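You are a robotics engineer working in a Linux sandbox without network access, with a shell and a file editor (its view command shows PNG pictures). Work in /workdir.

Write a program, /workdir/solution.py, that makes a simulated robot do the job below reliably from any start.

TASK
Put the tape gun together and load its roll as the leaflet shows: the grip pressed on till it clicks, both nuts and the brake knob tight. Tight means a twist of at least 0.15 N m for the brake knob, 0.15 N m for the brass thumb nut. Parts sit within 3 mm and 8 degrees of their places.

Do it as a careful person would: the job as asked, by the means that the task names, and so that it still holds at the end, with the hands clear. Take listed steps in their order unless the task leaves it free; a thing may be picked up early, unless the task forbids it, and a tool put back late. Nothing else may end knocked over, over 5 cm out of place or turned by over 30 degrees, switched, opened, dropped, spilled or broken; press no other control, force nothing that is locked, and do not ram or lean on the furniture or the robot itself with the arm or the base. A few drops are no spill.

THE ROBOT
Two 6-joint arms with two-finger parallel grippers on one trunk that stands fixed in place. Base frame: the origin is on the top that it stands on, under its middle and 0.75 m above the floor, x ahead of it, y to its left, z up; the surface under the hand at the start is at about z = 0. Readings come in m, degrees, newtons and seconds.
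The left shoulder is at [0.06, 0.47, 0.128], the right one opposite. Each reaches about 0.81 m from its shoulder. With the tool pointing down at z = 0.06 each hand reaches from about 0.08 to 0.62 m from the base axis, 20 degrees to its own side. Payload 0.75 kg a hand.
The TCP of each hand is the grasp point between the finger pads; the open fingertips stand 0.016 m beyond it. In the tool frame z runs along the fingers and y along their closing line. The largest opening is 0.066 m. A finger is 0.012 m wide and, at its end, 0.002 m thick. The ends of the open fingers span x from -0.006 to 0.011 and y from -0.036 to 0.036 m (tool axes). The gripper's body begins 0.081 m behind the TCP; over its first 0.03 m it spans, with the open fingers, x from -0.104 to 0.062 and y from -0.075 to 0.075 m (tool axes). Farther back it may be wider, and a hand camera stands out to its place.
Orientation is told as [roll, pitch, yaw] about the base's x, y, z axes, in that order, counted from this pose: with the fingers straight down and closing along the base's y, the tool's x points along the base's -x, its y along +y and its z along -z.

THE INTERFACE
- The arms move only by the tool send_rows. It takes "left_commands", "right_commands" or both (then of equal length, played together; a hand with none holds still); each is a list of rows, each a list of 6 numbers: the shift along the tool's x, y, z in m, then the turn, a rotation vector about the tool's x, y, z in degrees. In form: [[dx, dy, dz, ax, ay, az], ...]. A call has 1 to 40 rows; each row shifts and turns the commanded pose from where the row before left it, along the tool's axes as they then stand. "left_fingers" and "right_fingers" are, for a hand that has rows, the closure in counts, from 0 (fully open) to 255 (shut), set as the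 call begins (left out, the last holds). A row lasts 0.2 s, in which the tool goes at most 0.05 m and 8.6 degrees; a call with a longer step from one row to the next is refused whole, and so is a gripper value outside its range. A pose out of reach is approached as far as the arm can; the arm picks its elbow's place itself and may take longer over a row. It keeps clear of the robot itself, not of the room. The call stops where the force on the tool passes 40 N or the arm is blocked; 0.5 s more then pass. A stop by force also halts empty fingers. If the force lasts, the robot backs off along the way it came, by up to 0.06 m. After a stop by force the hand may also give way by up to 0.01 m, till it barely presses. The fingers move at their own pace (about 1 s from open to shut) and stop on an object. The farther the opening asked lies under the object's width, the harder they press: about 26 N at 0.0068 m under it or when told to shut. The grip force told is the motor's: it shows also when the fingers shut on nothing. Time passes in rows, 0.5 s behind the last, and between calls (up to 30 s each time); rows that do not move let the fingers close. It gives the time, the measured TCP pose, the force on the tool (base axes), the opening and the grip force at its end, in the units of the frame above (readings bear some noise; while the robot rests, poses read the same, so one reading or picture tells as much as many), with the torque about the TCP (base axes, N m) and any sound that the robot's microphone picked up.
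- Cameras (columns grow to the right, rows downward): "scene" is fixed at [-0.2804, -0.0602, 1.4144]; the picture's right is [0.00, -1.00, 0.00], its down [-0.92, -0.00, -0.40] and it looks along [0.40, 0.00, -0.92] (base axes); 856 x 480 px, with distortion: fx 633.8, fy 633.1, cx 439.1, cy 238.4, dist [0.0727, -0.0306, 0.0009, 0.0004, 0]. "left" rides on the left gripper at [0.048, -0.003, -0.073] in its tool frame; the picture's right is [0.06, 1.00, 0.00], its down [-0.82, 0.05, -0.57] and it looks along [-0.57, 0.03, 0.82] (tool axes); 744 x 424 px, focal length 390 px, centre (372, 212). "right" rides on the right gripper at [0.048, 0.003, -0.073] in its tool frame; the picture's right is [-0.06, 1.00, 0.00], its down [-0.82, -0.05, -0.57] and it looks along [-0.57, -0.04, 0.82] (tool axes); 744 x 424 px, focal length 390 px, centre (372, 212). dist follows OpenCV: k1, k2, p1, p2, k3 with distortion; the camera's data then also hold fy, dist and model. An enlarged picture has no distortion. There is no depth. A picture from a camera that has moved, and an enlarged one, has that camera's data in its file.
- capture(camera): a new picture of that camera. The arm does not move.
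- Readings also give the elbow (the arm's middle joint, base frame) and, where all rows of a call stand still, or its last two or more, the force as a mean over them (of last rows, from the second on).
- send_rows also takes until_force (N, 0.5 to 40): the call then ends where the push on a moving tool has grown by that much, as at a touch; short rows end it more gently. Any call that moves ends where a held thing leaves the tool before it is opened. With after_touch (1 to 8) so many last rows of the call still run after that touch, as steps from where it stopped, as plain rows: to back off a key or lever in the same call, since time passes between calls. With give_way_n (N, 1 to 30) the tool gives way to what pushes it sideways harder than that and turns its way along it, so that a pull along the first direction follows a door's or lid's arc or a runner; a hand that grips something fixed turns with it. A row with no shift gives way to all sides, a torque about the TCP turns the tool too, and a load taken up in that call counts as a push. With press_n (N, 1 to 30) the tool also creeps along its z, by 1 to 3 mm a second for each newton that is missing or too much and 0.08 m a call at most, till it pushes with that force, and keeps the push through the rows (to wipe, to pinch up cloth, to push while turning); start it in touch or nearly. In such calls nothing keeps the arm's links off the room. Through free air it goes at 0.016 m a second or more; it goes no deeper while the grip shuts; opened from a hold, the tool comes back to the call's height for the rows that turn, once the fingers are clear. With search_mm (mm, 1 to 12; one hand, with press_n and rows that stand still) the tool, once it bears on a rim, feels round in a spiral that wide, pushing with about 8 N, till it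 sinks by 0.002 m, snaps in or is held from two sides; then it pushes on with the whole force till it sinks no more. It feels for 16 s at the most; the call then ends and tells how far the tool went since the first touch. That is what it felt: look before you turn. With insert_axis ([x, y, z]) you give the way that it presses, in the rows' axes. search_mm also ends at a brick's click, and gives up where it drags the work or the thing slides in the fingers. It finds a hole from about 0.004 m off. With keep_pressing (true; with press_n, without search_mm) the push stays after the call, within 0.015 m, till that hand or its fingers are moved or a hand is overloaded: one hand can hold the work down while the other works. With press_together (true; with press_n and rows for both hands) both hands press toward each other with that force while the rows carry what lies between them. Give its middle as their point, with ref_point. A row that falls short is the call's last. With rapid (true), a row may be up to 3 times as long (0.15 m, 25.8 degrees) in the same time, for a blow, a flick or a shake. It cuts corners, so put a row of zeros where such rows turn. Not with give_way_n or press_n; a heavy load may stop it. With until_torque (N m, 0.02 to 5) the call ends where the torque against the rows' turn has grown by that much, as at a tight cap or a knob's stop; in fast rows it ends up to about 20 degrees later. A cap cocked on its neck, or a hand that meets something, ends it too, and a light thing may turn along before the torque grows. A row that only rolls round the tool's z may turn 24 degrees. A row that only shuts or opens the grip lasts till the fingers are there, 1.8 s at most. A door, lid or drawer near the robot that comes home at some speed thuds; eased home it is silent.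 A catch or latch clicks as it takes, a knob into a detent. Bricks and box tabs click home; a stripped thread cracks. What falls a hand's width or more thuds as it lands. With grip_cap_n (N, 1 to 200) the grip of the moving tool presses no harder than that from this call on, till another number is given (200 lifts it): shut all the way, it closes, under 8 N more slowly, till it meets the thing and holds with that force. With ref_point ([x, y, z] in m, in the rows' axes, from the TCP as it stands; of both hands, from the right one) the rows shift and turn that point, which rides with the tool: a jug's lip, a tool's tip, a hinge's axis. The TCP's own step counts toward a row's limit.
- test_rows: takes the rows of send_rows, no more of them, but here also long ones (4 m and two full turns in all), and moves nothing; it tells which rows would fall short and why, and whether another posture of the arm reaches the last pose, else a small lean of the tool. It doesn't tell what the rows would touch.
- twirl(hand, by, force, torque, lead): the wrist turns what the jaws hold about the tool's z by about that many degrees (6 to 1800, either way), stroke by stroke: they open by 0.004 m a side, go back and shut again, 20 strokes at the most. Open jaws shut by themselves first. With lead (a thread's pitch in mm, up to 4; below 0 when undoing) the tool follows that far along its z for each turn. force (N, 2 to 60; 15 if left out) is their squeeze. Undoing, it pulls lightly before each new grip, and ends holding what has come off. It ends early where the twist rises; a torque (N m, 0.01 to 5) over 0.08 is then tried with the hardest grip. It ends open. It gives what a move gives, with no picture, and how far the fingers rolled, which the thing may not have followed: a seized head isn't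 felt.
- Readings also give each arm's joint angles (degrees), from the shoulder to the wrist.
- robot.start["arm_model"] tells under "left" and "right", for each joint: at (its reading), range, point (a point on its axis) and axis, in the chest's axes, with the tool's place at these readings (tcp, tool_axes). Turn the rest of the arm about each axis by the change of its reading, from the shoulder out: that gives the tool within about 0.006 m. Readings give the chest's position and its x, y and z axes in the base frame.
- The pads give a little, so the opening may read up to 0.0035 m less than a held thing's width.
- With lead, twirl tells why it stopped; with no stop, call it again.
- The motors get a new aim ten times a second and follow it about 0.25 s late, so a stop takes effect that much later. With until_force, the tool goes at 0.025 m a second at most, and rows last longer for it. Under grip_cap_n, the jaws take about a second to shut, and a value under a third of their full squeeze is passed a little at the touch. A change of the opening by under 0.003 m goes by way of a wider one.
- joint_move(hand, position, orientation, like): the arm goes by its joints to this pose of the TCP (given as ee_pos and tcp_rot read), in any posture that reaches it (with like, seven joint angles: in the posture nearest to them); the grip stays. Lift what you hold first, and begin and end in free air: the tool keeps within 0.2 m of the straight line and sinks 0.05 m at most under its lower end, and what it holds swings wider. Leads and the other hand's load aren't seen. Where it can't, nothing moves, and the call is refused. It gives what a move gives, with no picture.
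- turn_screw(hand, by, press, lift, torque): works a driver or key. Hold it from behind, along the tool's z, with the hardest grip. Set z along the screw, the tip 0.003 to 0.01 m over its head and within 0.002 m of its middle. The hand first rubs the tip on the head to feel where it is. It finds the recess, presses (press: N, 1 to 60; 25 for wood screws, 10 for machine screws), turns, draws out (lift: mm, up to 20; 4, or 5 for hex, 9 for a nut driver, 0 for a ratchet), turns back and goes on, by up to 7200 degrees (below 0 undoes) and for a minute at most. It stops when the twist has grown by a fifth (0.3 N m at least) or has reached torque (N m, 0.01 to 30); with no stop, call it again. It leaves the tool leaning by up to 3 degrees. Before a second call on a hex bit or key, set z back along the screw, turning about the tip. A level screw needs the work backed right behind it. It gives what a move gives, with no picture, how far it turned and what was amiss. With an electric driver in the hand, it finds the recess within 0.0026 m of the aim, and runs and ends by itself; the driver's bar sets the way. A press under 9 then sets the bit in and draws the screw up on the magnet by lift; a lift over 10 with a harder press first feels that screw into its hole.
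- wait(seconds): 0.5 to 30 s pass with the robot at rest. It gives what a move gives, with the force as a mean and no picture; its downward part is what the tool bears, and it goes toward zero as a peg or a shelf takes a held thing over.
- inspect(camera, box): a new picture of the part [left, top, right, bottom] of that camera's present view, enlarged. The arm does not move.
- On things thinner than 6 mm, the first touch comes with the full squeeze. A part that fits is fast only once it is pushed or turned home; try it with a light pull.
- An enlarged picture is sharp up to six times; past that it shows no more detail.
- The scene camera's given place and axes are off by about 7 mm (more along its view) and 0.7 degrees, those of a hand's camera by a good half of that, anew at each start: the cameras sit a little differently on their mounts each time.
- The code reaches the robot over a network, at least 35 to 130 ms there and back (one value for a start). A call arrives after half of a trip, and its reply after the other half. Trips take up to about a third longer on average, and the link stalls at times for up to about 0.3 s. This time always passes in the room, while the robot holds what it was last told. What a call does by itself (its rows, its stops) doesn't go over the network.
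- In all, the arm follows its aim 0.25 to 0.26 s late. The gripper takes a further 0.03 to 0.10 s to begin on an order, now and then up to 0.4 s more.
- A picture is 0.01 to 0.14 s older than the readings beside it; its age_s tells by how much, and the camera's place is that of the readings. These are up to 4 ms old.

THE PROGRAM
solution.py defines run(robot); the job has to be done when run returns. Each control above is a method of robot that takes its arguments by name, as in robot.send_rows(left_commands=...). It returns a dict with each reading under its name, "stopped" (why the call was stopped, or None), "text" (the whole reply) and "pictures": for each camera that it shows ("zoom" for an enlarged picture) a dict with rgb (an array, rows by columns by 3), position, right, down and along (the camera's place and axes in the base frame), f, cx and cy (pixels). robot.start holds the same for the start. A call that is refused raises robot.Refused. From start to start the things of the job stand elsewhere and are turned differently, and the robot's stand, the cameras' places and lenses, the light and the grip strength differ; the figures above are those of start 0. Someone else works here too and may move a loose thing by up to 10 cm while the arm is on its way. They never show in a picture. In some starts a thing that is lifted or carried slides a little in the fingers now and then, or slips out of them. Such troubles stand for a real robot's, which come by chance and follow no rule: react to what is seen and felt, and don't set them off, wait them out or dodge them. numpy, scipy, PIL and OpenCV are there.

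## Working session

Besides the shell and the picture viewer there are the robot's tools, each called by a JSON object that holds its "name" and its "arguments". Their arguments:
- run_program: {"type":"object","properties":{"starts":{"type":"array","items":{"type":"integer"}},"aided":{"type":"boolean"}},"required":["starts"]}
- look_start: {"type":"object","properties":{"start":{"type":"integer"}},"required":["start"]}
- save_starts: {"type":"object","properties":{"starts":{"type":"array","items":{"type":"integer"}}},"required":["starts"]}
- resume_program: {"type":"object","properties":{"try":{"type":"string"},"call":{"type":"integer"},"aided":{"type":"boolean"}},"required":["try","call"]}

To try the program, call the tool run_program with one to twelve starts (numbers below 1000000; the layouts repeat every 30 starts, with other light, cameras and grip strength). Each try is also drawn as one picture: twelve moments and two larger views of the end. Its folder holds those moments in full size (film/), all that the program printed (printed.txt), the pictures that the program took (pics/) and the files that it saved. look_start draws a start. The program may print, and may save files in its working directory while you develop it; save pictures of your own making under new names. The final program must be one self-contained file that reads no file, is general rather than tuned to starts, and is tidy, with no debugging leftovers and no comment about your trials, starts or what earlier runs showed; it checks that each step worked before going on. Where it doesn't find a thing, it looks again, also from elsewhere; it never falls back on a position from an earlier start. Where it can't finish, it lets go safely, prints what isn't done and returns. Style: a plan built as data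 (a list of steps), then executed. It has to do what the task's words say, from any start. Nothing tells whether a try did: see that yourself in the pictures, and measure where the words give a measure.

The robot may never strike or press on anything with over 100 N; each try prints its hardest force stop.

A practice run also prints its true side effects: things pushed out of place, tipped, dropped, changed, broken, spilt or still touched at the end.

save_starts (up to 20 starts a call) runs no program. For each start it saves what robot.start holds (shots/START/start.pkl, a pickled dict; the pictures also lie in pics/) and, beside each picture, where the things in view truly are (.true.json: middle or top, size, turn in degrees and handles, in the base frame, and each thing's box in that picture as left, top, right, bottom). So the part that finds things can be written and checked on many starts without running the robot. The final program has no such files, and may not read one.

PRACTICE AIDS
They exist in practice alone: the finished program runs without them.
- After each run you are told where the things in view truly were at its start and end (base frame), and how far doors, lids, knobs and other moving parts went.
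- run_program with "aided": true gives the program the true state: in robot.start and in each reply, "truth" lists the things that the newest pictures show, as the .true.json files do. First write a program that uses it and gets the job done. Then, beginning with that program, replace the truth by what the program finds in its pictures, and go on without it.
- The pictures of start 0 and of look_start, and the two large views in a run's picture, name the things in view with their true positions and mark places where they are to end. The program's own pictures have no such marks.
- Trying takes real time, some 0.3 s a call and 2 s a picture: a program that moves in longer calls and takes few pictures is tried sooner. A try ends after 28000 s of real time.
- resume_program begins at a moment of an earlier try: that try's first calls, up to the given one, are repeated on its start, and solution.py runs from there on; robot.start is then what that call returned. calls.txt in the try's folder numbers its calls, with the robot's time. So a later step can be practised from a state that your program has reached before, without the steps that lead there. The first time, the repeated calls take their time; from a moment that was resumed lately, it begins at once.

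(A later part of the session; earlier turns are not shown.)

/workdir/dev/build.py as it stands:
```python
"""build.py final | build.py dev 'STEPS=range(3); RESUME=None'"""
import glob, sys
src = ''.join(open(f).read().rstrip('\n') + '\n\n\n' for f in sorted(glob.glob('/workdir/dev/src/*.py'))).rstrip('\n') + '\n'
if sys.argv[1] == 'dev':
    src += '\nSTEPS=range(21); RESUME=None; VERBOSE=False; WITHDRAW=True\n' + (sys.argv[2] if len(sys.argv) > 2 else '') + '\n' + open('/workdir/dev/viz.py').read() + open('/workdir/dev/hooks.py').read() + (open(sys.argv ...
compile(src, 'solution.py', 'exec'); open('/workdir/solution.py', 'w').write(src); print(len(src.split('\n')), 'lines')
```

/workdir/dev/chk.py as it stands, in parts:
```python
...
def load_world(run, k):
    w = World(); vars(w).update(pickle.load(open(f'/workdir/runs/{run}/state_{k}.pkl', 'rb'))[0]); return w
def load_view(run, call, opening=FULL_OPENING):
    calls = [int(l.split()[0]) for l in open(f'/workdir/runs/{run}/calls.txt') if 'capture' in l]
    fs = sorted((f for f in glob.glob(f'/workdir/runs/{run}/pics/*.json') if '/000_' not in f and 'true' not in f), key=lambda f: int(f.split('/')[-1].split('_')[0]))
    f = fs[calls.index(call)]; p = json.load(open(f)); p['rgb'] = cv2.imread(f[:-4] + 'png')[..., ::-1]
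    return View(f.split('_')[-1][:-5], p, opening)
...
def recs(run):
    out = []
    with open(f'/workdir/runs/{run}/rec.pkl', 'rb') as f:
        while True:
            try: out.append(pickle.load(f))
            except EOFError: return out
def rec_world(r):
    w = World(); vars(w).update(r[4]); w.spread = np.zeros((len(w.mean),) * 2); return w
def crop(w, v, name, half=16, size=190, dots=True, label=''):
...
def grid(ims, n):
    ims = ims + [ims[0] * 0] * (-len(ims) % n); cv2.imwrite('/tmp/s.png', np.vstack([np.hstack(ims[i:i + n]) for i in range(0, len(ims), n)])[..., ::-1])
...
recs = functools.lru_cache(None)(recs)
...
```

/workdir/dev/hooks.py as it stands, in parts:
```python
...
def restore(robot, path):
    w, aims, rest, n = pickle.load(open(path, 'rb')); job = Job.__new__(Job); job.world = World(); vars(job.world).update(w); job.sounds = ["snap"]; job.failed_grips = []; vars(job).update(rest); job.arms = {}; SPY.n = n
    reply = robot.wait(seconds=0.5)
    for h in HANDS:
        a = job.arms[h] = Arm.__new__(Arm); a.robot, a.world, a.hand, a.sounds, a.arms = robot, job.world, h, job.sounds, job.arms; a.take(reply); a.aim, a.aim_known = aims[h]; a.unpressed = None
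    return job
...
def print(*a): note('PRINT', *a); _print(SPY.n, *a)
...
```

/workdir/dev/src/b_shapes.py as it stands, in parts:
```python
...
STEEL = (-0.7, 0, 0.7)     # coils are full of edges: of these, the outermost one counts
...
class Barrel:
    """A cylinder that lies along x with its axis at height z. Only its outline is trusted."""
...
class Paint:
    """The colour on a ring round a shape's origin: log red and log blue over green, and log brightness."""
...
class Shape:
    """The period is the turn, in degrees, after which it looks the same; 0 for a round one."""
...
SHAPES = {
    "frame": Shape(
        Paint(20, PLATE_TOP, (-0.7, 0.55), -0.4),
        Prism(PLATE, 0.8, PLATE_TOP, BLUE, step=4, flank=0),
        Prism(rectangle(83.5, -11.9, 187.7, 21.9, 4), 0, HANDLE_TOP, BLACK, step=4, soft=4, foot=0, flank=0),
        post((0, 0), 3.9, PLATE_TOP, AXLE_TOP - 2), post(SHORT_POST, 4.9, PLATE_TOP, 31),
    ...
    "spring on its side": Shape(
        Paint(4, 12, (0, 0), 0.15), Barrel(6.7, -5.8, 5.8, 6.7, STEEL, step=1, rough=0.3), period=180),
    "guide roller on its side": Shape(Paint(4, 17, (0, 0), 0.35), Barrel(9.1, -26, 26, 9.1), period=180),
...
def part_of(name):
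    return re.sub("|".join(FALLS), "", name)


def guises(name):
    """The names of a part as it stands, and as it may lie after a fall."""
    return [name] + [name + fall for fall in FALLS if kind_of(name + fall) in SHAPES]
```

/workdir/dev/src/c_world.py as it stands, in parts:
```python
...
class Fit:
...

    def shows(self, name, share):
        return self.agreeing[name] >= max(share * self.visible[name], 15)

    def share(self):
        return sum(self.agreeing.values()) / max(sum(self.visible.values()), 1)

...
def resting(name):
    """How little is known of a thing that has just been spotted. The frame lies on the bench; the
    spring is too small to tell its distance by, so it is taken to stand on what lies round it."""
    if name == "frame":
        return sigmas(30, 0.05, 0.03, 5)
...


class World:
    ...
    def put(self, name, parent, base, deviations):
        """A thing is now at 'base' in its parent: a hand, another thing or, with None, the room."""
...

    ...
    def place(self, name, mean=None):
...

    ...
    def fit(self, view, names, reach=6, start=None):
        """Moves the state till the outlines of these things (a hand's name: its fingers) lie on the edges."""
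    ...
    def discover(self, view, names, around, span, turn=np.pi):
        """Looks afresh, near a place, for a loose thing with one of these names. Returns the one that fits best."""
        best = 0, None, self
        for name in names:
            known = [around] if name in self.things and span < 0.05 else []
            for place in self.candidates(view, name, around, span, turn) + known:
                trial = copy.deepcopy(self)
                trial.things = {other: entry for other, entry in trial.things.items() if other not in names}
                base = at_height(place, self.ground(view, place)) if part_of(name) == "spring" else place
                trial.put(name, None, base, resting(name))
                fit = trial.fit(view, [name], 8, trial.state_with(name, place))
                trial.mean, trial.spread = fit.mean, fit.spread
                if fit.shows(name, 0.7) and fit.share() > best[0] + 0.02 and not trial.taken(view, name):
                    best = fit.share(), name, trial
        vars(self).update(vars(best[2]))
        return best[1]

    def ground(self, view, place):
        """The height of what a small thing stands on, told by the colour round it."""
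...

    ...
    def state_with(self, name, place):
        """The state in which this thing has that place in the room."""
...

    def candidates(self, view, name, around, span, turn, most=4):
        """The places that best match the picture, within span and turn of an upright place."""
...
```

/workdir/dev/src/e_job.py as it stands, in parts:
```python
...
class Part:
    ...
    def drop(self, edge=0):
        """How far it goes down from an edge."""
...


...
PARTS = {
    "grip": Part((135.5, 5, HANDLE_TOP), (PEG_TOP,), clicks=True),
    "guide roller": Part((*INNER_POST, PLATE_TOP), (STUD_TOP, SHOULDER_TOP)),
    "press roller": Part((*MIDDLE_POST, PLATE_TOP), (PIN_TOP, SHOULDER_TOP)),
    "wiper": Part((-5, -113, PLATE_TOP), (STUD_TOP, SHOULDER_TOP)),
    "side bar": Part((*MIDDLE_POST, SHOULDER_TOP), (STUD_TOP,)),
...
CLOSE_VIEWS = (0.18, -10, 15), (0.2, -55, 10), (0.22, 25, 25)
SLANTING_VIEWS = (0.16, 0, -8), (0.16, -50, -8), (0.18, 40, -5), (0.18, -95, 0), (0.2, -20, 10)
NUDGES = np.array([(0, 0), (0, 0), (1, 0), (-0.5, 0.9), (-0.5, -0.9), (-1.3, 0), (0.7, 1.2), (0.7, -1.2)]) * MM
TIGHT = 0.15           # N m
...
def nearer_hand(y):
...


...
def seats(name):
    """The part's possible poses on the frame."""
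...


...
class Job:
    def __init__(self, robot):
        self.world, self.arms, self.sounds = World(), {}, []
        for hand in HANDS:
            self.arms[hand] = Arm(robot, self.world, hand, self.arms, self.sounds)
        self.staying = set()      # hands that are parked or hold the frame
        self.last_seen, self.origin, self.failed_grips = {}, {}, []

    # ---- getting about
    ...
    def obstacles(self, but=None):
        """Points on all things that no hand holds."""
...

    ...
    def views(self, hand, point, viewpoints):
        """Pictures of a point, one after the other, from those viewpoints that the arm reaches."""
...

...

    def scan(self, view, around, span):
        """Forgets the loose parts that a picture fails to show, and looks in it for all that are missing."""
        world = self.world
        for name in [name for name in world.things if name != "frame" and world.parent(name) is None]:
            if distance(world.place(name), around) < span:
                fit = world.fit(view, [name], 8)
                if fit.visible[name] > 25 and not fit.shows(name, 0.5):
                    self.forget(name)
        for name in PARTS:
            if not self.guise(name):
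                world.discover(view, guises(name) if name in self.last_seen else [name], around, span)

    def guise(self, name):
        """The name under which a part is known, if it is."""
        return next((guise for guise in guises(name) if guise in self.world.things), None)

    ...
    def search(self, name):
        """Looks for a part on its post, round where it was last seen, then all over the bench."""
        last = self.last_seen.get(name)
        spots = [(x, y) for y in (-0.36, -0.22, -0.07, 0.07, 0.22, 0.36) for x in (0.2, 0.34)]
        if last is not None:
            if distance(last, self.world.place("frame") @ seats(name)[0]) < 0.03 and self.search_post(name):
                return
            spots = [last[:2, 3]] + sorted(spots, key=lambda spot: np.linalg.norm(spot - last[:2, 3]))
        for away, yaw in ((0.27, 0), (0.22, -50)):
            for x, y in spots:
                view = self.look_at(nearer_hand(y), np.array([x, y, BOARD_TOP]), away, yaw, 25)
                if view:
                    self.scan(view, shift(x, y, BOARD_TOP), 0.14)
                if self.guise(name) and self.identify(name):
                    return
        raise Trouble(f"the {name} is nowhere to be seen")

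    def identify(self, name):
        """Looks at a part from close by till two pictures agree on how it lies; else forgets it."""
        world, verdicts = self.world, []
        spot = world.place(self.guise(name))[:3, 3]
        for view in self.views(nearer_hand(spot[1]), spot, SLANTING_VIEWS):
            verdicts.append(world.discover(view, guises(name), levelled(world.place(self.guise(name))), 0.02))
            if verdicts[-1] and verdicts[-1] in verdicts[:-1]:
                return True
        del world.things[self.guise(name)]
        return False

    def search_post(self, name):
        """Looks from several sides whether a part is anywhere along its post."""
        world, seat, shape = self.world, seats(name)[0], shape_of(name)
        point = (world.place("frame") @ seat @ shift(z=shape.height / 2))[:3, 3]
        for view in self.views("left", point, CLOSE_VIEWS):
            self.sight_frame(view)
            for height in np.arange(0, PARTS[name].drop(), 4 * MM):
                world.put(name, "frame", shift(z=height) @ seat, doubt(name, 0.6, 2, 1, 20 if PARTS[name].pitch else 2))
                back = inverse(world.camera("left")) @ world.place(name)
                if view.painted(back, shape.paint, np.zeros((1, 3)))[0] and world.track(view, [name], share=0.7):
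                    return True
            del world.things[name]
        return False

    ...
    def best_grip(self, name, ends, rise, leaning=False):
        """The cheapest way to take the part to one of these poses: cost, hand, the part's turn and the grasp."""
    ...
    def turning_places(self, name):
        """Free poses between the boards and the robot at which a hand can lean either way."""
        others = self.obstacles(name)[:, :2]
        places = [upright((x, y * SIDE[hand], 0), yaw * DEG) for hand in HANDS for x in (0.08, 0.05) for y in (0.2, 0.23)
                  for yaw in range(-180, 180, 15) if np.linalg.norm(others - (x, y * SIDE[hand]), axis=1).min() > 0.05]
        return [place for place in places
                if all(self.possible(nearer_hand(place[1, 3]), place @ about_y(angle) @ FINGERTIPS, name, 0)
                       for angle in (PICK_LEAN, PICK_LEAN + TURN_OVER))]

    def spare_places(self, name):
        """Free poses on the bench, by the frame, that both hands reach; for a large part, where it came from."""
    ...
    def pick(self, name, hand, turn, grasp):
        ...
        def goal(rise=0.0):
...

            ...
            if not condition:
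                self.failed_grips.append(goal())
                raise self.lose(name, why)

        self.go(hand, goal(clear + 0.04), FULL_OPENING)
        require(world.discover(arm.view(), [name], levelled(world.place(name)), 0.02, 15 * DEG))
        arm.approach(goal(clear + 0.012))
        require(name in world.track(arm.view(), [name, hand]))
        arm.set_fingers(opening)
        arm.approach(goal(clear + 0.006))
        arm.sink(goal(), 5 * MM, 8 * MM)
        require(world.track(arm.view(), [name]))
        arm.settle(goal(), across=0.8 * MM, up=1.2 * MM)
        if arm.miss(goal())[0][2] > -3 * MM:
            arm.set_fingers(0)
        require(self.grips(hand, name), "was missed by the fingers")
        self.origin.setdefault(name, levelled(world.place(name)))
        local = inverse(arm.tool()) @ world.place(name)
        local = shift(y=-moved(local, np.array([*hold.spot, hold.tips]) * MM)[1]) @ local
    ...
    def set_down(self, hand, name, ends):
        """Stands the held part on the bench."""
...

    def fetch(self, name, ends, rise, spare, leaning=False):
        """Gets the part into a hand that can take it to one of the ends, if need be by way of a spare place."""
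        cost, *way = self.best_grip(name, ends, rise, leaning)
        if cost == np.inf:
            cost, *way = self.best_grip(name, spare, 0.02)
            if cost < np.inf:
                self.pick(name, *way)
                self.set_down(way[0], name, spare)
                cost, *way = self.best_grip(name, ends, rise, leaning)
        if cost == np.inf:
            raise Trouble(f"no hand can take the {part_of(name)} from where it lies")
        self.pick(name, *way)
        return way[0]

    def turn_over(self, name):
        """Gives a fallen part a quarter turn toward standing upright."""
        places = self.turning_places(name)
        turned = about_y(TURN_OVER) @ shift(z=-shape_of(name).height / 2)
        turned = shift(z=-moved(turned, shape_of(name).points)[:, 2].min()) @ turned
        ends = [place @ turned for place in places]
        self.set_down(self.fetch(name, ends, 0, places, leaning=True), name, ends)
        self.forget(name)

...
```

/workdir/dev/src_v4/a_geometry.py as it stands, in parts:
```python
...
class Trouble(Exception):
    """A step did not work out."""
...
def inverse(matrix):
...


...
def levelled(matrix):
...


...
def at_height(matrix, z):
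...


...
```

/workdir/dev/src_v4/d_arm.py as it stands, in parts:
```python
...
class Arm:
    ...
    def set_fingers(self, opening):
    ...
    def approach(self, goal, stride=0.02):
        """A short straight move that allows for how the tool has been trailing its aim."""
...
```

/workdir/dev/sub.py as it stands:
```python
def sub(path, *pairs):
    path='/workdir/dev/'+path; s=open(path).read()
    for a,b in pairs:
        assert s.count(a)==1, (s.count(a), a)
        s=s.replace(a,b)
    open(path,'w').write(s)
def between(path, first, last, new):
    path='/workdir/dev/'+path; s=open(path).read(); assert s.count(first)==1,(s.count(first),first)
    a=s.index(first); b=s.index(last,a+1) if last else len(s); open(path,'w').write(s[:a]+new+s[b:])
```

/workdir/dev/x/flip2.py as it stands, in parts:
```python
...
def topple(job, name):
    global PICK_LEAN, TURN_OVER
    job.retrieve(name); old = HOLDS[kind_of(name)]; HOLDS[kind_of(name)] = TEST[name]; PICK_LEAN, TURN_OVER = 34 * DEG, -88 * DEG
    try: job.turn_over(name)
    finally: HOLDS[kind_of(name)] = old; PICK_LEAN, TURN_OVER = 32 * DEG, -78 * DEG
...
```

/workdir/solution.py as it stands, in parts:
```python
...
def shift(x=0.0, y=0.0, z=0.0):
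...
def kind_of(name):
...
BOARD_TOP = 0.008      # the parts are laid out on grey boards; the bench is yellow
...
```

```bash
cd /workdir; grep -n "discover\|TEST\|PRINT\|fingers 0.0\| ! " runs/030_start54/log.txt | grep -v "False \[None\|False \[0.00" | cut -d: -f2- | cut -c1-150 | sed -n '12,90p'
```

```text
19 58s discover right first nut True 0.93/54 [206.4 -230.8 3.5] est-true [4.4 -4.8 -4.5] tilt est 0.1 true 0 yaw -91.0
29 68s fingers 0.0 -> 22.5 22.2
41 88s PRINT topple first nut True [(0, [0.201, -0.176, 0.015]), (2, [0.198, -0.228, 0.054])]
41 88s TEST retrieve first nut
43 92s discover right first nut on its side True 0.97/68 [47.1 -199.3 -1.2] est-true [7.1 -0.3 1.8] tilt est 0.3 true 90 yaw -119.0
45 108s discover right first nut on its side True 0.97/56 [46.8 -198.7 1.7] est-true [6.8 0.3 4.7] tilt est 0.0 true 90 yaw -119.0
47 113s discover right first nut on its side True 0.97/57 [46.6 -199. 1.7] est-true [6.6 0. 4.7] tilt est 0.1 true 90 yaw -119.0
49 120s discover right first nut on its side True 0.95/69 [46.8 -198.4 -2.] est-true [6.8 0.6 1.] tilt est 0.0 true 90 yaw -119.0
62 137s fingers 0.0 -> 22.5 23.2
75 158s discover right first nut True 1.00/71 [48. -199.3 -0.1] est-true [9. -0.3 -0.1] tilt est 0.1 true 0 yaw 138.0
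77 175s discover right first nut True 0.95/70 [48.3 -198.8 1.6] est-true [9.3 0.2 1.6] tilt est 0.2 true 0 yaw 138.0
79 180s discover right first nut True 0.99/71 [47.9 -199.5 1.2] est-true [8.9 -0.5 1.2] tilt est 0.1 true 0 yaw 138.0
79 180s PRINT retrieve first nut True [(0, [0.201, -0.176, 0.015]), (0, [0.039, -0.199, 0.007])]
79 180s TEST topple spring
81 186s discover right roll False [0.09/8] 
81 186s discover right spring True 0.96/48 [201.8 -340.1 8.1] est-true [3.8 -4.1 0.1] tilt est 0.0 true 0 yaw -91.0
83 189s discover right spring False [0.67/33, 0.48/31] 
85 192s discover right spring on its side True 0.88/57 [202.5 -339.6 7.3] est-true [4.5 -3.6 -0.7] tilt est 0.0 true 0 yaw -91.0
87 197s discover right spring True 0.75/37 [202.1 -339.7 8.1] est-true [4.1 -3.7 0.1] tilt est 0.1 true 0 yaw -91.0
89 203s discover right spring True 0.82/41 [202.1 -339.7 8.4] est-true [4.1 -3.7 0.4] tilt est 0.1 true 0 yaw -91.0
92 209s discover right spring True 0.94/47 [200.9 -339.6 7.7] est-true [2.9 -3.6 -0.3] tilt est 0.2 true 0 yaw -91.0
101 218s fingers 0.0 -> 12.5 21.5
118 244s PRINT topple spring True [(2, [0.193, -0.336, 0.057])]
118 244s TEST retrieve spring
123 255s discover left disc False [0.45/22] 
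123 255s discover left spring False [0.62/31, 0.46/30] 
125 258s discover left washer True 0.96/56 [332.7 217.5 8.7] est-true [7.7 9.5 -7.3] tilt est 0.1 true 0 yaw -93.0
125 258s discover left hub True 0.97/116 [202.1 225.7 6.5] est-true [1.1 1.7 -1.5] tilt est 0.1 true 0 yaw -93.0
125 258s discover left roll True 0.99/40 [310.6 343.1 7.6] est-true [-7.4 9.1 -0.4] tilt est 0.2 true 0 yaw -93.0
127 262s discover left roll True 0.95/90 [319.3 343. 7.7] est-true [1.3 9. -0.3] tilt est 0.3 true 0 yaw -93.0
127 262s discover left disc True 1.00/93 [200.9 356.1 6.6] est-true [-0.1 2.1 -1.4] tilt est 0.1 true 0 yaw -93.0
127 262s discover left spring False [0.18/6, 0.22/14] 
129 267s discover left spring False [0.51/25, 0.00/0] 
131 270s discover left roll True 0.97/91 [312.2 336.1 9.4] est-true [-5.8 2.1 1.4] tilt est 0.1 true 0 yaw -93.0
133 274s discover left roll True 1.00/154 [319.8 335.8 8.] est-true [1.8 1.8 -0.] tilt est 0.1 true 0 yaw -93.0
135 278s discover left spring True 0.82/41 [397.1 104.8 7.9] est-true [364.1 -126.2 10.9] tilt est 0.0 true 90 yaw 27.0
137 282s discover left spring False [0.44/12, None] 
139 286s discover left spring False [0.42/14, None] 
141 290s discover left spring on its side True 0.80/52 [398.5 126.4 0.2] est-true [365.5 -104.6 3.2] tilt est 0.2 true 90 yaw 27.0
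156 320s discover right spring False [0.28/14, 0.28/18] 
158 323s discover right grip True 1.00/91 [258.1 -319.1 5.5] est-true [3.1 -4.1 -2.5] tilt est 0.3 true 0 yaw -92.0
161 330s discover left spring False [0.62/31, 0.42/27] 
165 336s discover left spring False [0.48/10, 0.63/17] 
167 342s discover left spring on its side True 0.95/20 [95.9 8. 8.] est-true [62.9 -223. 11.] tilt est 0.1 true 90 yaw 27.0
169 346s discover left washer True 0.98/58 [330.9 209.9 13.2] est-true [5.9 1.9 -2.8] tilt est 0.0 true 0 yaw -93.0
169 346s discover left spring on its side True 0.75/18 [425.1 314.2 8.1] est-true [392.1 83.2 11.1] tilt est 0.0 true 90 yaw 27.0
181 372s discover left disc True 0.99/72 [203.5 349.8 2.4] est-true [2.5 -4.2 -5.6] tilt est 0.4 true 0 yaw -93.0
183 378s discover left spring on its side True 0.92/35 [401.8 80.7 8.2] est-true [368.8 -150.3 11.2] tilt est 0.1 true 90 yaw 27.0
185 383s discover left spring True 0.76/38 [419.1 99. 0.6] est-true [386.1 -132. 3.6] tilt est 0.1 true 90 yaw 27.0
188 388s discover left spring False [0.04/2, None] 
192 398s discover left spring False [0.14/7, None] 
194 402s discover left spring False [0.20/10, None] 
197 409s discover right second nut True 0.98/71 [207.9 -181.1 6.4] est-true [8.9 -5.1 -1.6] tilt est 0.0 true 0 yaw -91.0
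203 430s discover right side bar True 0.98/132 [293.3 -219.1 14.4] est-true [6.4 -5.3 -1.6] tilt est 0.3 true 0 yaw -91.0
205 436s discover right spring False [0.25/12, 0.25/16] 
205 436s discover right knob True 0.98/70 [198.7 -286.7 7.] est-true [4.7 -3.7 -1.] tilt est 0.1 true 0 yaw -91.0
207 445s discover right wiper True 0.98/154 [362.9 -351.6 7.2] est-true [3.1 -5.6 -0.8] tilt est 0.2 true 0 yaw -91.0
207 445s PRINT retrieve: the spring is nowhere to be seen
219 466s discover left spring on its side True 0.74/48 [30.5 229. -0.1] est-true [-2.5 -2. 2.9] tilt est 0.1 true 90 yaw 27.0
221 470s discover left spring False [0.58/29, 0.69/45] 
223 473s discover left spring False [0.57/28, 0.45/29] 
225 478s discover left spring on its side True 0.68/44 [25.5 227.9 -0.4] est-true [-7.5 -3.1 2.6] tilt est 0.1 true 90 yaw 27.0
227 484s discover left spring on its side True 0.72/47 [36.2 231.5 0.5] est-true [3.2 0.5 3.5] tilt est 0.1 true 90 yaw 27.0
230 488s discover left spring on its side True 0.71/46 [34.4 232. -0.8] est-true [1.4 1. 2.2] tilt est 0.3 true 90 yaw 27.0
240 498s fingers 0.0 -> 12.5 21.9
256 521s discover left spring True 0.90/45 [43.6 199.1 -0.3] est-true [-3.4 -1.9 -0.3] tilt est 0.1 true 0 yaw 103.0
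258 525s discover left spring on its side True 0.69/45 [40.6 199.4 -0.1] est-true [-6.4 -1.6 -0.1] tilt est 0.0 true 0 yaw 103.0
260 528s discover left spring True 0.74/37 [46.3 204.1 -0.3] est-true [-0.7 3.1 -0.3] tilt est 0.0 true 0 yaw 103.0
262 533s discover left spring True 0.81/40 [42.9 195.7 -0.3] est-true [-4.1 -5.3 -0.3] tilt est 0.1 true 0 yaw 103.0
262 533s PRINT retrieve spring True [(0, [0.047, 0.201, 0.006])]
262 533s TEST topple knob
262 533s PRINT topple: no hand can take the knob from where it lies
272 549s PRINT topple: no hand can take the knob from where it lies
272 549s PRINT topple knob False [(0, [0.194, -0.283, 0.016])]
272 549s TEST retrieve knob
272 549s PRINT retrieve knob True [(0, [0.194, -0.283, 0.016])]
```

```bash
cd /workdir; cat > /tmp/g.py <<'EOF'
exec(open('/workdir/dev/chk.py').read())
run='030_start54'; ims=[]
R=recs(run)
for call in (81,83,85,87,89,92,256,258,260,262,219,221,223,225,227,230,135,141,167,169,183,185):
    v=load_view(run,call); rr=[r for r in R if r[0]==call and 'spring' in r[3][0]]
    r=(rr or [r for r in R if r[0]<call and r[3] and 'spring' in r[3][0]])[-1]; w=rec_world(copy.deepcopy(r)); w.read_tool[v.hand]=v.read_camera@inverse(w.given_mount[v.hand])
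    ims.append(crop(w,v,r[3][0],half=17,size=220,dots=bool(rr),label=f'{call} {r[3][0][6:]}'))
grid(ims,8)
EOF
python3 /tmp/g.py
```

```text
(no output)
```

View /tmp/s.png

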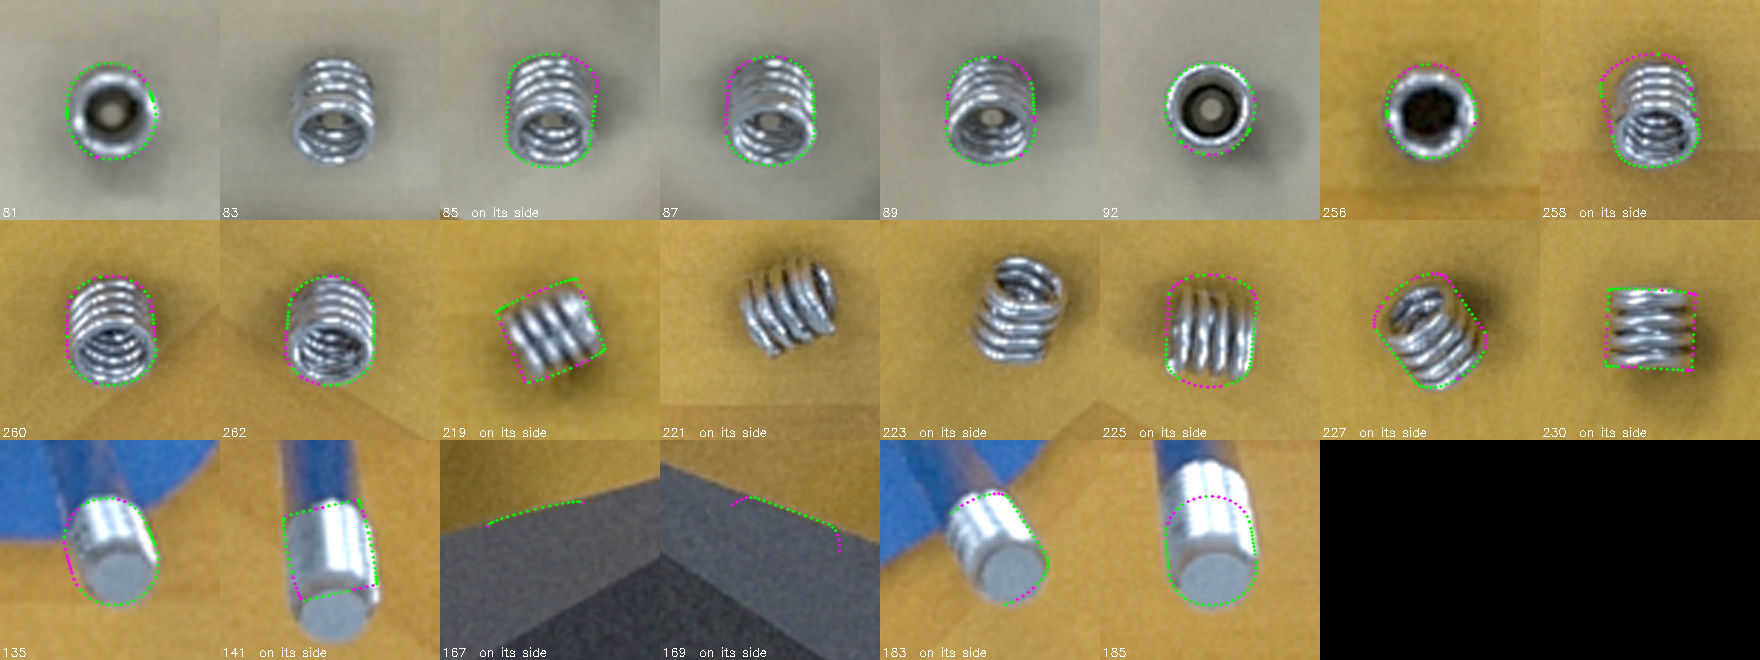

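```bash
cd /workdir; cat > /tmp/e3.py <<'EOF'
exec(open('/workdir/dev/sub.py').read())
sub('src/c_world.py',('''    def shows(self, name, share):
        return self.agreeing[name] >= max(share * self.visible[name], 15)''','''    def shows(self, name, share, least=15):
        return self.agreeing[name] >= max(share * self.visible[name], least)'''),
('fit.shows(name, 0.7) and fit.share() > best','fit.shows(name, 0.7, 26) and fit.share() > best'))
EOF
python3 /tmp/e3.py; cat > /tmp/g.py <<'EOF'
exec(open('/workdir/dev/chk.py').read())
run='030_start54'; R=recs(run); cases=[]
for call in (81,92,256,219,230,221,223,225,227,83,85,258):
    v=load_view(run,call); r=[r for r in R if r[0]<=call and r[3] and 'spring' in r[3][0]][-1]; w=rec_world(copy.deepcopy(r)); w.read_tool[v.hand]=v.read_camera@inverse(w.given_mount[v.hand]); w.spread=np.eye(len(w.mean))*1e-9
    cases.append((call,v,w,levelled(w.place(r[3][0])))); del w.things[r[3][0]]
def sh(w,v,g,P):
    best=0
    for c in w.candidates(v,g,P,.02,np.pi):
        t=copy.deepcopy(w); t.put(g,None,at_height(c,t.ground(v,c)),resting(g)); best=max(best,t.fit(v,[g],8,t.state_with(g,c)).share())
    return best
print('upright   ',np.round([sh(w,v,'spring',P) for c,v,w,P in cases],2))
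for r,h,rough in ((6.7,5.8,.3),(6.3,5.8,.3),(6.3,5.8,.5),(6.0,5.8,.4),(6.3,5.5,.4)):
    SHAPES['spring on its side']=Shape(Paint(4, 12, (0, 0), 0.15), Barrel(r, -h, h, 6.7, STEEL, step=1, rough=rough), period=180)
    print(r,h,rough,np.round([sh(w,v,'spring on its side',P) for c,v,w,P in cases],2))
EOF
python3 /tmp/g.py; grep -h "discover.* True" runs/028_start*/log.txt | grep -o "\(left\|right\) .* True [0-9.]*/[0-9]*" | awk -F/ '$2<30' | sort | uniq -c | head -20
```

```text
upright    [0.94 0.94 0.86 0.48 0.43 0.61 0.55 0.64 0.53 0.67 0.85 0.72]
6.7 5.8 0.3 [0.66 0.   0.62 0.74 0.71 0.63 0.62 0.68 0.86 0.58 0.86 0.71]
6.3 5.8 0.3 [0.   0.   0.68 0.79 0.76 0.7  0.59 0.73 0.76 0.75 0.86 0.65]
6.3 5.8 0.5 [0.   0.   0.78 0.78 0.81 0.79 0.67 0.76 0.83 0.76 0.9  0.78]
6.0 5.8 0.4 [0.   0.   0.77 0.89 0.87 0.69 0.7  0.75 0.75 0.79 0.87 0.8 ]
6.3 5.5 0.4 [0.   0.   0.75 0.84 0.82 0.84 0.69 0.75 0.74 0.67 0.84 0.77]
      1 right second nut True 0.81/19
      1 right second nut True 1.00/27
```

```bash
cd /workdir; cat > /tmp/e3.py <<'EOF'
exec(open('/workdir/dev/sub.py').read())
sub('src/b_shapes.py',('Barrel(6.7, -5.8, 5.8, 6.7, STEEL, step=1, rough=0.3)','Barrel(6.1, -5.7, 5.7, 6.7, STEEL, step=1, rough=0.35)'))
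sub('src/e_job.py',
('SLANTING_VIEWS = (0.16, 0, -8), (0.16, -50, -8), (0.18, 40, -5), (0.18, -95, 0), (0.2, -20, 10)\n',
 'SEARCH_SPOTS = [(x, y) for y in (-0.36, -0.22, -0.07, 0.07, 0.22, 0.36) for x in (0.2, 0.34)] + [(0.04, -0.24), (0.04, 0.24)]\n'),
('''        self.last_seen, self.origin, self.failed_grips = {}, {}, []
''','''        self.disturbed = set()    # parts that may have fallen over
        self.last_seen, self.origin, self.failed_grips = {}, {}, []
'''),
('world.discover(view, guises(name) if name in self.last_seen else [name], around, span)','world.discover(view, self.likely_guises(name), around, span)'),
('''    def guise(self, name):''','''    def likely_guises(self, name):
        return guises(name) if name in self.disturbed else [name]

    def guise(self, name):'''),
('''        last = self.last_seen.get(name)
        spots = [(x, y) for y in (-0.36, -0.22, -0.07, 0.07, 0.22, 0.36) for x in (0.2, 0.34)]
''','''        last, spots = self.last_seen.get(name), SEARCH_SPOTS
'''),
('''        raise Trouble(f"the {name} is nowhere to be seen")

    def identify''','''        self.disturbed.add(name)
        raise Trouble(f"the {name} is nowhere to be seen")

    def identify'''),
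('''        arm.set_fingers(opening)
        arm.approach(goal(clear + 0.006))
''','''        self.disturbed.add(name)
        arm.set_fingers(opening)
        arm.approach(goal(clear + 0.006))
'''),
('for y in (0.2, 0.23)','for y in (0.2, 0.24, 0.16)'),
)
between('src/e_job.py','    def identify(self, name):','    def search_post','''    def identify(self, name):
        """Looks at a part from close by till two pictures agree on how it lies; else forgets it.
        That shows best at a slant, but for the spring from straight above."""
        world, verdicts, pitch = self.world, [], 33 if name == "spring" else -5
        spot = world.place(self.guise(name))[:3, 3]
        for view in self.views(nearer_hand(spot[1]), spot, [(0.17, yaw, pitch) for yaw in (0, -50, 40, -95, -25)]):
            verdicts.append(world.discover(view, self.likely_guises(name), levelled(world.place(self.guise(name))), 0.02))
            if verdicts[-1] and verdicts[-1] in verdicts[:-1]:
                return True
            if verdicts == [None] * 3:
                break
        del world.things[self.guise(name)]
        return False

''')
sub('hooks.py',('job.failed_grips = [];','job.failed_grips = []; job.disturbed = set();'))
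EOF
python3 /tmp/e3.py; sed -i 's/-88 \* DEG/-86 * DEG/' dev/x/flip2.py; sed -n '/def search(self/,/def search_post/p' dev/src/e_job.py
```

```text
    def search(self, name):
        """Looks for a part on its post, round where it was last seen, then all over the bench."""
        last, spots = self.last_seen.get(name), SEARCH_SPOTS
        if last is not None:
            if distance(last, self.world.place("frame") @ seats(name)[0]) < 0.03 and self.search_post(name):
                return
            spots = [last[:2, 3]] + sorted(spots, key=lambda spot: np.linalg.norm(spot - last[:2, 3]))
        for away, yaw in ((0.27, 0), (0.22, -50)):
            for x, y in spots:
                view = self.look_at(nearer_hand(y), np.array([x, y, BOARD_TOP]), away, yaw, 25)
                if view:
                    self.scan(view, shift(x, y, BOARD_TOP), 0.14)
                if self.guise(name) and self.identify(name):
                    return
        self.disturbed.add(name)
        raise Trouble(f"the {name} is nowhere to be seen")

    def identify(self, name):
        """Looks at a part from close by till two pictures agree on how it lies; else forgets it.
        That shows best at a slant, but for the spring from straight above."""
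        world, verdicts, pitch = self.world, [], 33 if name == "spring" else -5
        spot = world.place(self.guise(name))[:3, 3]
        for view in self.views(nearer_hand(spot[1]), spot, [(0.17, yaw, pitch) for yaw in (0, -50, 40, -95, -25)]):
            verdicts.append(world.discover(view, self.likely_guises(name), levelled(world.place(self.guise(name))), 0.02))
            if verdicts[-1] and verdicts[-1] in verdicts[:-1]:
                return True
            if verdicts == [None] * 3:
                break
        del world.things[self.guise(name)]
        return False

    def search_post(self, name):
```

```bash
cd /workdir; cat > /tmp/e3.py <<'EOF'
exec(open('/workdir/dev/sub.py').read())
sub('src/e_job.py',
('def scan(self, view, around, span):','def scan(self, view, around, span, sought=None):'),
('''            if not self.guise(name):
                world.discover''','''            if not self.guise(name) and (name == sought or kind_of(name) not in self.disturbed):
                world.discover'''),
('guises(name) if name in self.disturbed','guises(name) if kind_of(name) in self.disturbed'),
('shift(x, y, BOARD_TOP), 0.14)','shift(x, y, BOARD_TOP), 0.14, name)'),
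('''        self.disturbed.add(name)
        raise''','''        self.disturbed.add(kind_of(name))
        raise'''),
('''        self.disturbed.add(name)
        arm''','''        self.disturbed.add(kind_of(name))
        arm'''),
('# parts that may have fallen over','# kinds of parts that may have fallen over'),
)
EOF
python3 /tmp/e3.py; cat > dev/lint.py <<'EOF'
import ast,sys,builtins,re
src=open(sys.argv[1]).read(); t=ast.parse(src)
import symtable
top=symtable.symtable(src,'s','exec'); G={s.get_name() for s in top.get_symbols() if s.is_assigned() or s.is_imported() or s.is_namespace()}
def walk(s):
    for y in s.get_symbols():
        if y.is_global() and y.get_name() not in G and not hasattr(builtins,y.get_name()): print('undefined',y.get_name(),'in',s.get_name())
        if s.get_type()=='function' and y.is_local() and not y.is_referenced() and y.get_name() not in ('_','self','.0') and not any(y.get_name() in [z.get_name() for z in c.get_symbols()] for c in s.get_children()): print('unused local',y.get_name(),'in',s.get_name())
    for c in s.get_children(): walk(c)
walk(top)
names=G|{n.name for n in ast.walk(t) if isinstance(n,ast.FunctionDef)}
for n in sorted(names):
    if len(re.findall(r'\b'+n+r'\b',src))<2 and not n.startswith('__') and n!='run': print('unused',n)
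meth={n.name for n in ast.walk(t) if isinstance(n,ast.FunctionDef)}|{n.attr for n in ast.walk(t) if isinstance(n,ast.Attribute) and isinstance(n.ctx,ast.Store)}|{n.target.id for n in ast.walk(t) if isinstance(n,ast.AnnAssign)}
for n in ast.walk(t):
    if isinstance(n,ast.Attribute) and isinstance(n.value,ast.Name) and n.value.id in('self','world','arm','job','part','hold','view','fit','shape') and n.attr not in meth: print('attr?',n.value.id,n.attr,n.lineno)
print('long lines',[i+1 for i,l in enumerate(src.split('\n')) if len(l)>120])
EOF
python3 dev/build.py final; python3 dev/lint.py solution.py; sed -n '/def pick(self/,/def sight_load/p;/def mount(self, name/,/def hold_frame/p' dev/src/e_job.py
```

```text
1825 lines
unused local eye in edges
unused local radius in __init__
unused local z in __init__
unused local eye in edges
unused local soft in support
unused local back in relatives
unused local share in accept
unused local link in find
unused local back in taken
unused local joints in shake
unused local opening in finger_points
unused local hand in held_by
unused local but in obstacles
unused local pitch in identify
unused local hand in best_end
unused local grasp in best_end
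unused local rise in best_end
unused local opening in best_end
unused local others in turning_places
unused local held in mount
long lines [237, 539, 881, 931, 955, 1103, 1173, 1293, 1327, 1405, 1491, 1537, 1624]
    def pick(self, name, hand, turn, grasp):
        world, arm, hold = self.world, self.arms[hand], hold_of(name)
        opening, clear = min((hold.width + 12) * MM, FULL_OPENING), above_tips(name)
        world.put(name, None, world.place(name) @ about_z(turn), resting(name))

        def goal(rise=0.0):
            return shift(z=rise) @ levelled(world.place(name)) @ grasp

        def require(condition, why="is not where it was"):
            if not condition:
                self.failed_grips.append(goal())
                raise self.lose(name, why)

        self.go(hand, goal(clear + 0.04), FULL_OPENING)
        require(world.discover(arm.view(), [name], levelled(world.place(name)), 0.02, 15 * DEG))
        arm.approach(goal(clear + 0.012))
        require(name in world.track(arm.view(), [name, hand]))
        self.disturbed.add(kind_of(name))
        arm.set_fingers(opening)
        arm.approach(goal(clear + 0.006))
        arm.sink(goal(), 5 * MM, 8 * MM)
        require(world.track(arm.view(), [name]))
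        arm.settle(goal(), across=0.8 * MM, up=1.2 * MM)
        if arm.miss(goal())[0][2] > -3 * MM:
            arm.set_fingers(0)
        require(self.grips(hand, name), "was missed by the fingers")
        self.origin.setdefault(name, levelled(world.place(name)))
        local = inverse(arm.tool()) @ world.place(name)
        local = shift(y=-moved(local, np.array([*hold.spot, hold.tips]) * MM)[1]) @ local
        world.put(name, hand, local, doubt(name, 0.8, 0.8, 1.2, 2))
        arm.lift(0.025)
        self.sight_load(hand, name)

    def grips(self, hand, name):
        return abs(self.arms[hand].opening / MM + 1.5 - hold_of(name).width) < 3.5

    def sight_load(self, hand, name):
    def mount(self, name):
        """Takes a part to its seat and lets go; one with a thread is only started on it. Returns the hand."""
        world, part = self.world, PARTS[name]
        ends = [world.place("frame") @ seat for seat in seats(name)]
        hand = self.fetch(name, ends, part.drop() + 0.02, self.spare_places(name))
        arm = self.arms[hand]
        seat = seats(name)[self.best_end(hand, name, inverse(world.local(name)), ends, part.drop() + 0.015)[1]]
        self.bring_over(hand, name, seat)
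        height, held = self.lower(hand, name, seat), world.local(name)
        turn = STROKE_END - arm.wrist() if part.pitch else 0
        world.put(name, "frame", shift(z=height if part.pitch else 0) @ seat @ about_z(-turn), doubt(name, 0.6, 2, 1, 3))
        if turn:
            arm.play([arm.aim @ held @ about_z(-angle) @ inverse(held) for angle in np.arange(0, turn, 7.5 * DEG)])
        self.release(hand, name)
        return hand

    def fit(self, name):
        self.retrieve(name)
        hand = "left" if name in self.assembly() and self.in_place(name, screwed_down=False) else self.mount(name)
        if PARTS[name].clicks and not self.latched():
            self.press_grip()
            hand = "right"
        self.check(hand, name)

    # ---- tightening

    def hold_frame(self):
```

```bash
cd /workdir; cat > /tmp/e3.py <<'EOF'
exec(open('/workdir/dev/sub.py').read())
sub('src/e_job.py',
('''        others = self.obstacles(name)[:, :2]

        def room''','''        if name != part_of(name):
            return self.turning_places(name)
        others = self.obstacles(name)[:, :2]

        def room'''),
('def fetch(self, name, ends, rise, spare, leaning=False):','def fetch(self, name, ends, rise, leaning=False):'),
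('''        if cost == np.inf:
            cost, *way = self.best_grip(name, spare, 0.02)''','''        if cost == np.inf:
            spare = self.spare_places(name)
            cost, *way = self.best_grip(name, spare, 0.02)'''),
('''        places = self.turning_places(name)
        turned =''','''        turned ='''),
('''[place @ turned for place in places]
        self.set_down(self.fetch(name, ends, 0, places, leaning=True), name, ends)''','''[place @ turned for place in self.turning_places(name)]
        self.set_down(self.fetch(name, ends, 0, leaning=True), name, ends)'''),
('part.drop() + 0.02, self.spare_places(name))','part.drop() + 0.02)'),
)
EOF
python3 /tmp/e3.py; python3 - <<'EOF'
exec(open('/workdir/dev/chk.py').read())
# offline check of the choices, old against new rules
for s in (54,55,57,60):
  for k,name in [(4,'grip'),(5,'guide roller'),(6,'press roller'),(7,'wiper'),(8,'side bar'),(9,'first nut'),(13,'washer'),(14,'hub'),(15,'roll'),(16,'disc'),(17,'spring'),(18,'knob')]:
    try: w=load_world(f'028_start{s}',k)
    except Exception: continue
    if name not in w.things: continue
    j=Job.__new__(Job); j.world=w; j.failed_grips=[]; j.origin={}
    ends=[w.place('frame')@x for x in seats(name)]; c,h,t,g=j.best_grip(name,ends,PARTS[name].drop()+0.02)
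    print(name,h[0],round(c) if c<np.inf else ('relay',round(j.best_grip(name,j.spare_places(name),0.02)[0])),end='; ')
  print()
EOF
cp -r dev/src dev/src_v5; python3 dev/build.py dev
```

```text
grip r 170; guide roller r 80; press roller r ('relay', 80); wiper r ('relay', 86); side bar r ('relay', 102); first nut r 5; washer l 79; hub l 59; roll l 121; disc l 7; spring r ('relay', 7); knob r ('relay', 10); 
grip r 155; guide roller r 12; press roller r 12; wiper r ('relay', 25); side bar r 86; first nut r 8; washer l 37; hub l 6; roll l 83; disc l 6; knob r ('relay', 27); 
grip r 174; guide roller r 83; press roller r 98; wiper r ('relay', 12); side bar r 105; first nut r 8; 
grip r 169; guide roller r 82; press roller r 93; wiper r ('relay', 75); side bar r 100; first nut r 7; washer l 11; hub l 7; roll l 85; disc l 7; spring r ('relay', 7); knob r ('relay', 10); 
1941 lines
```

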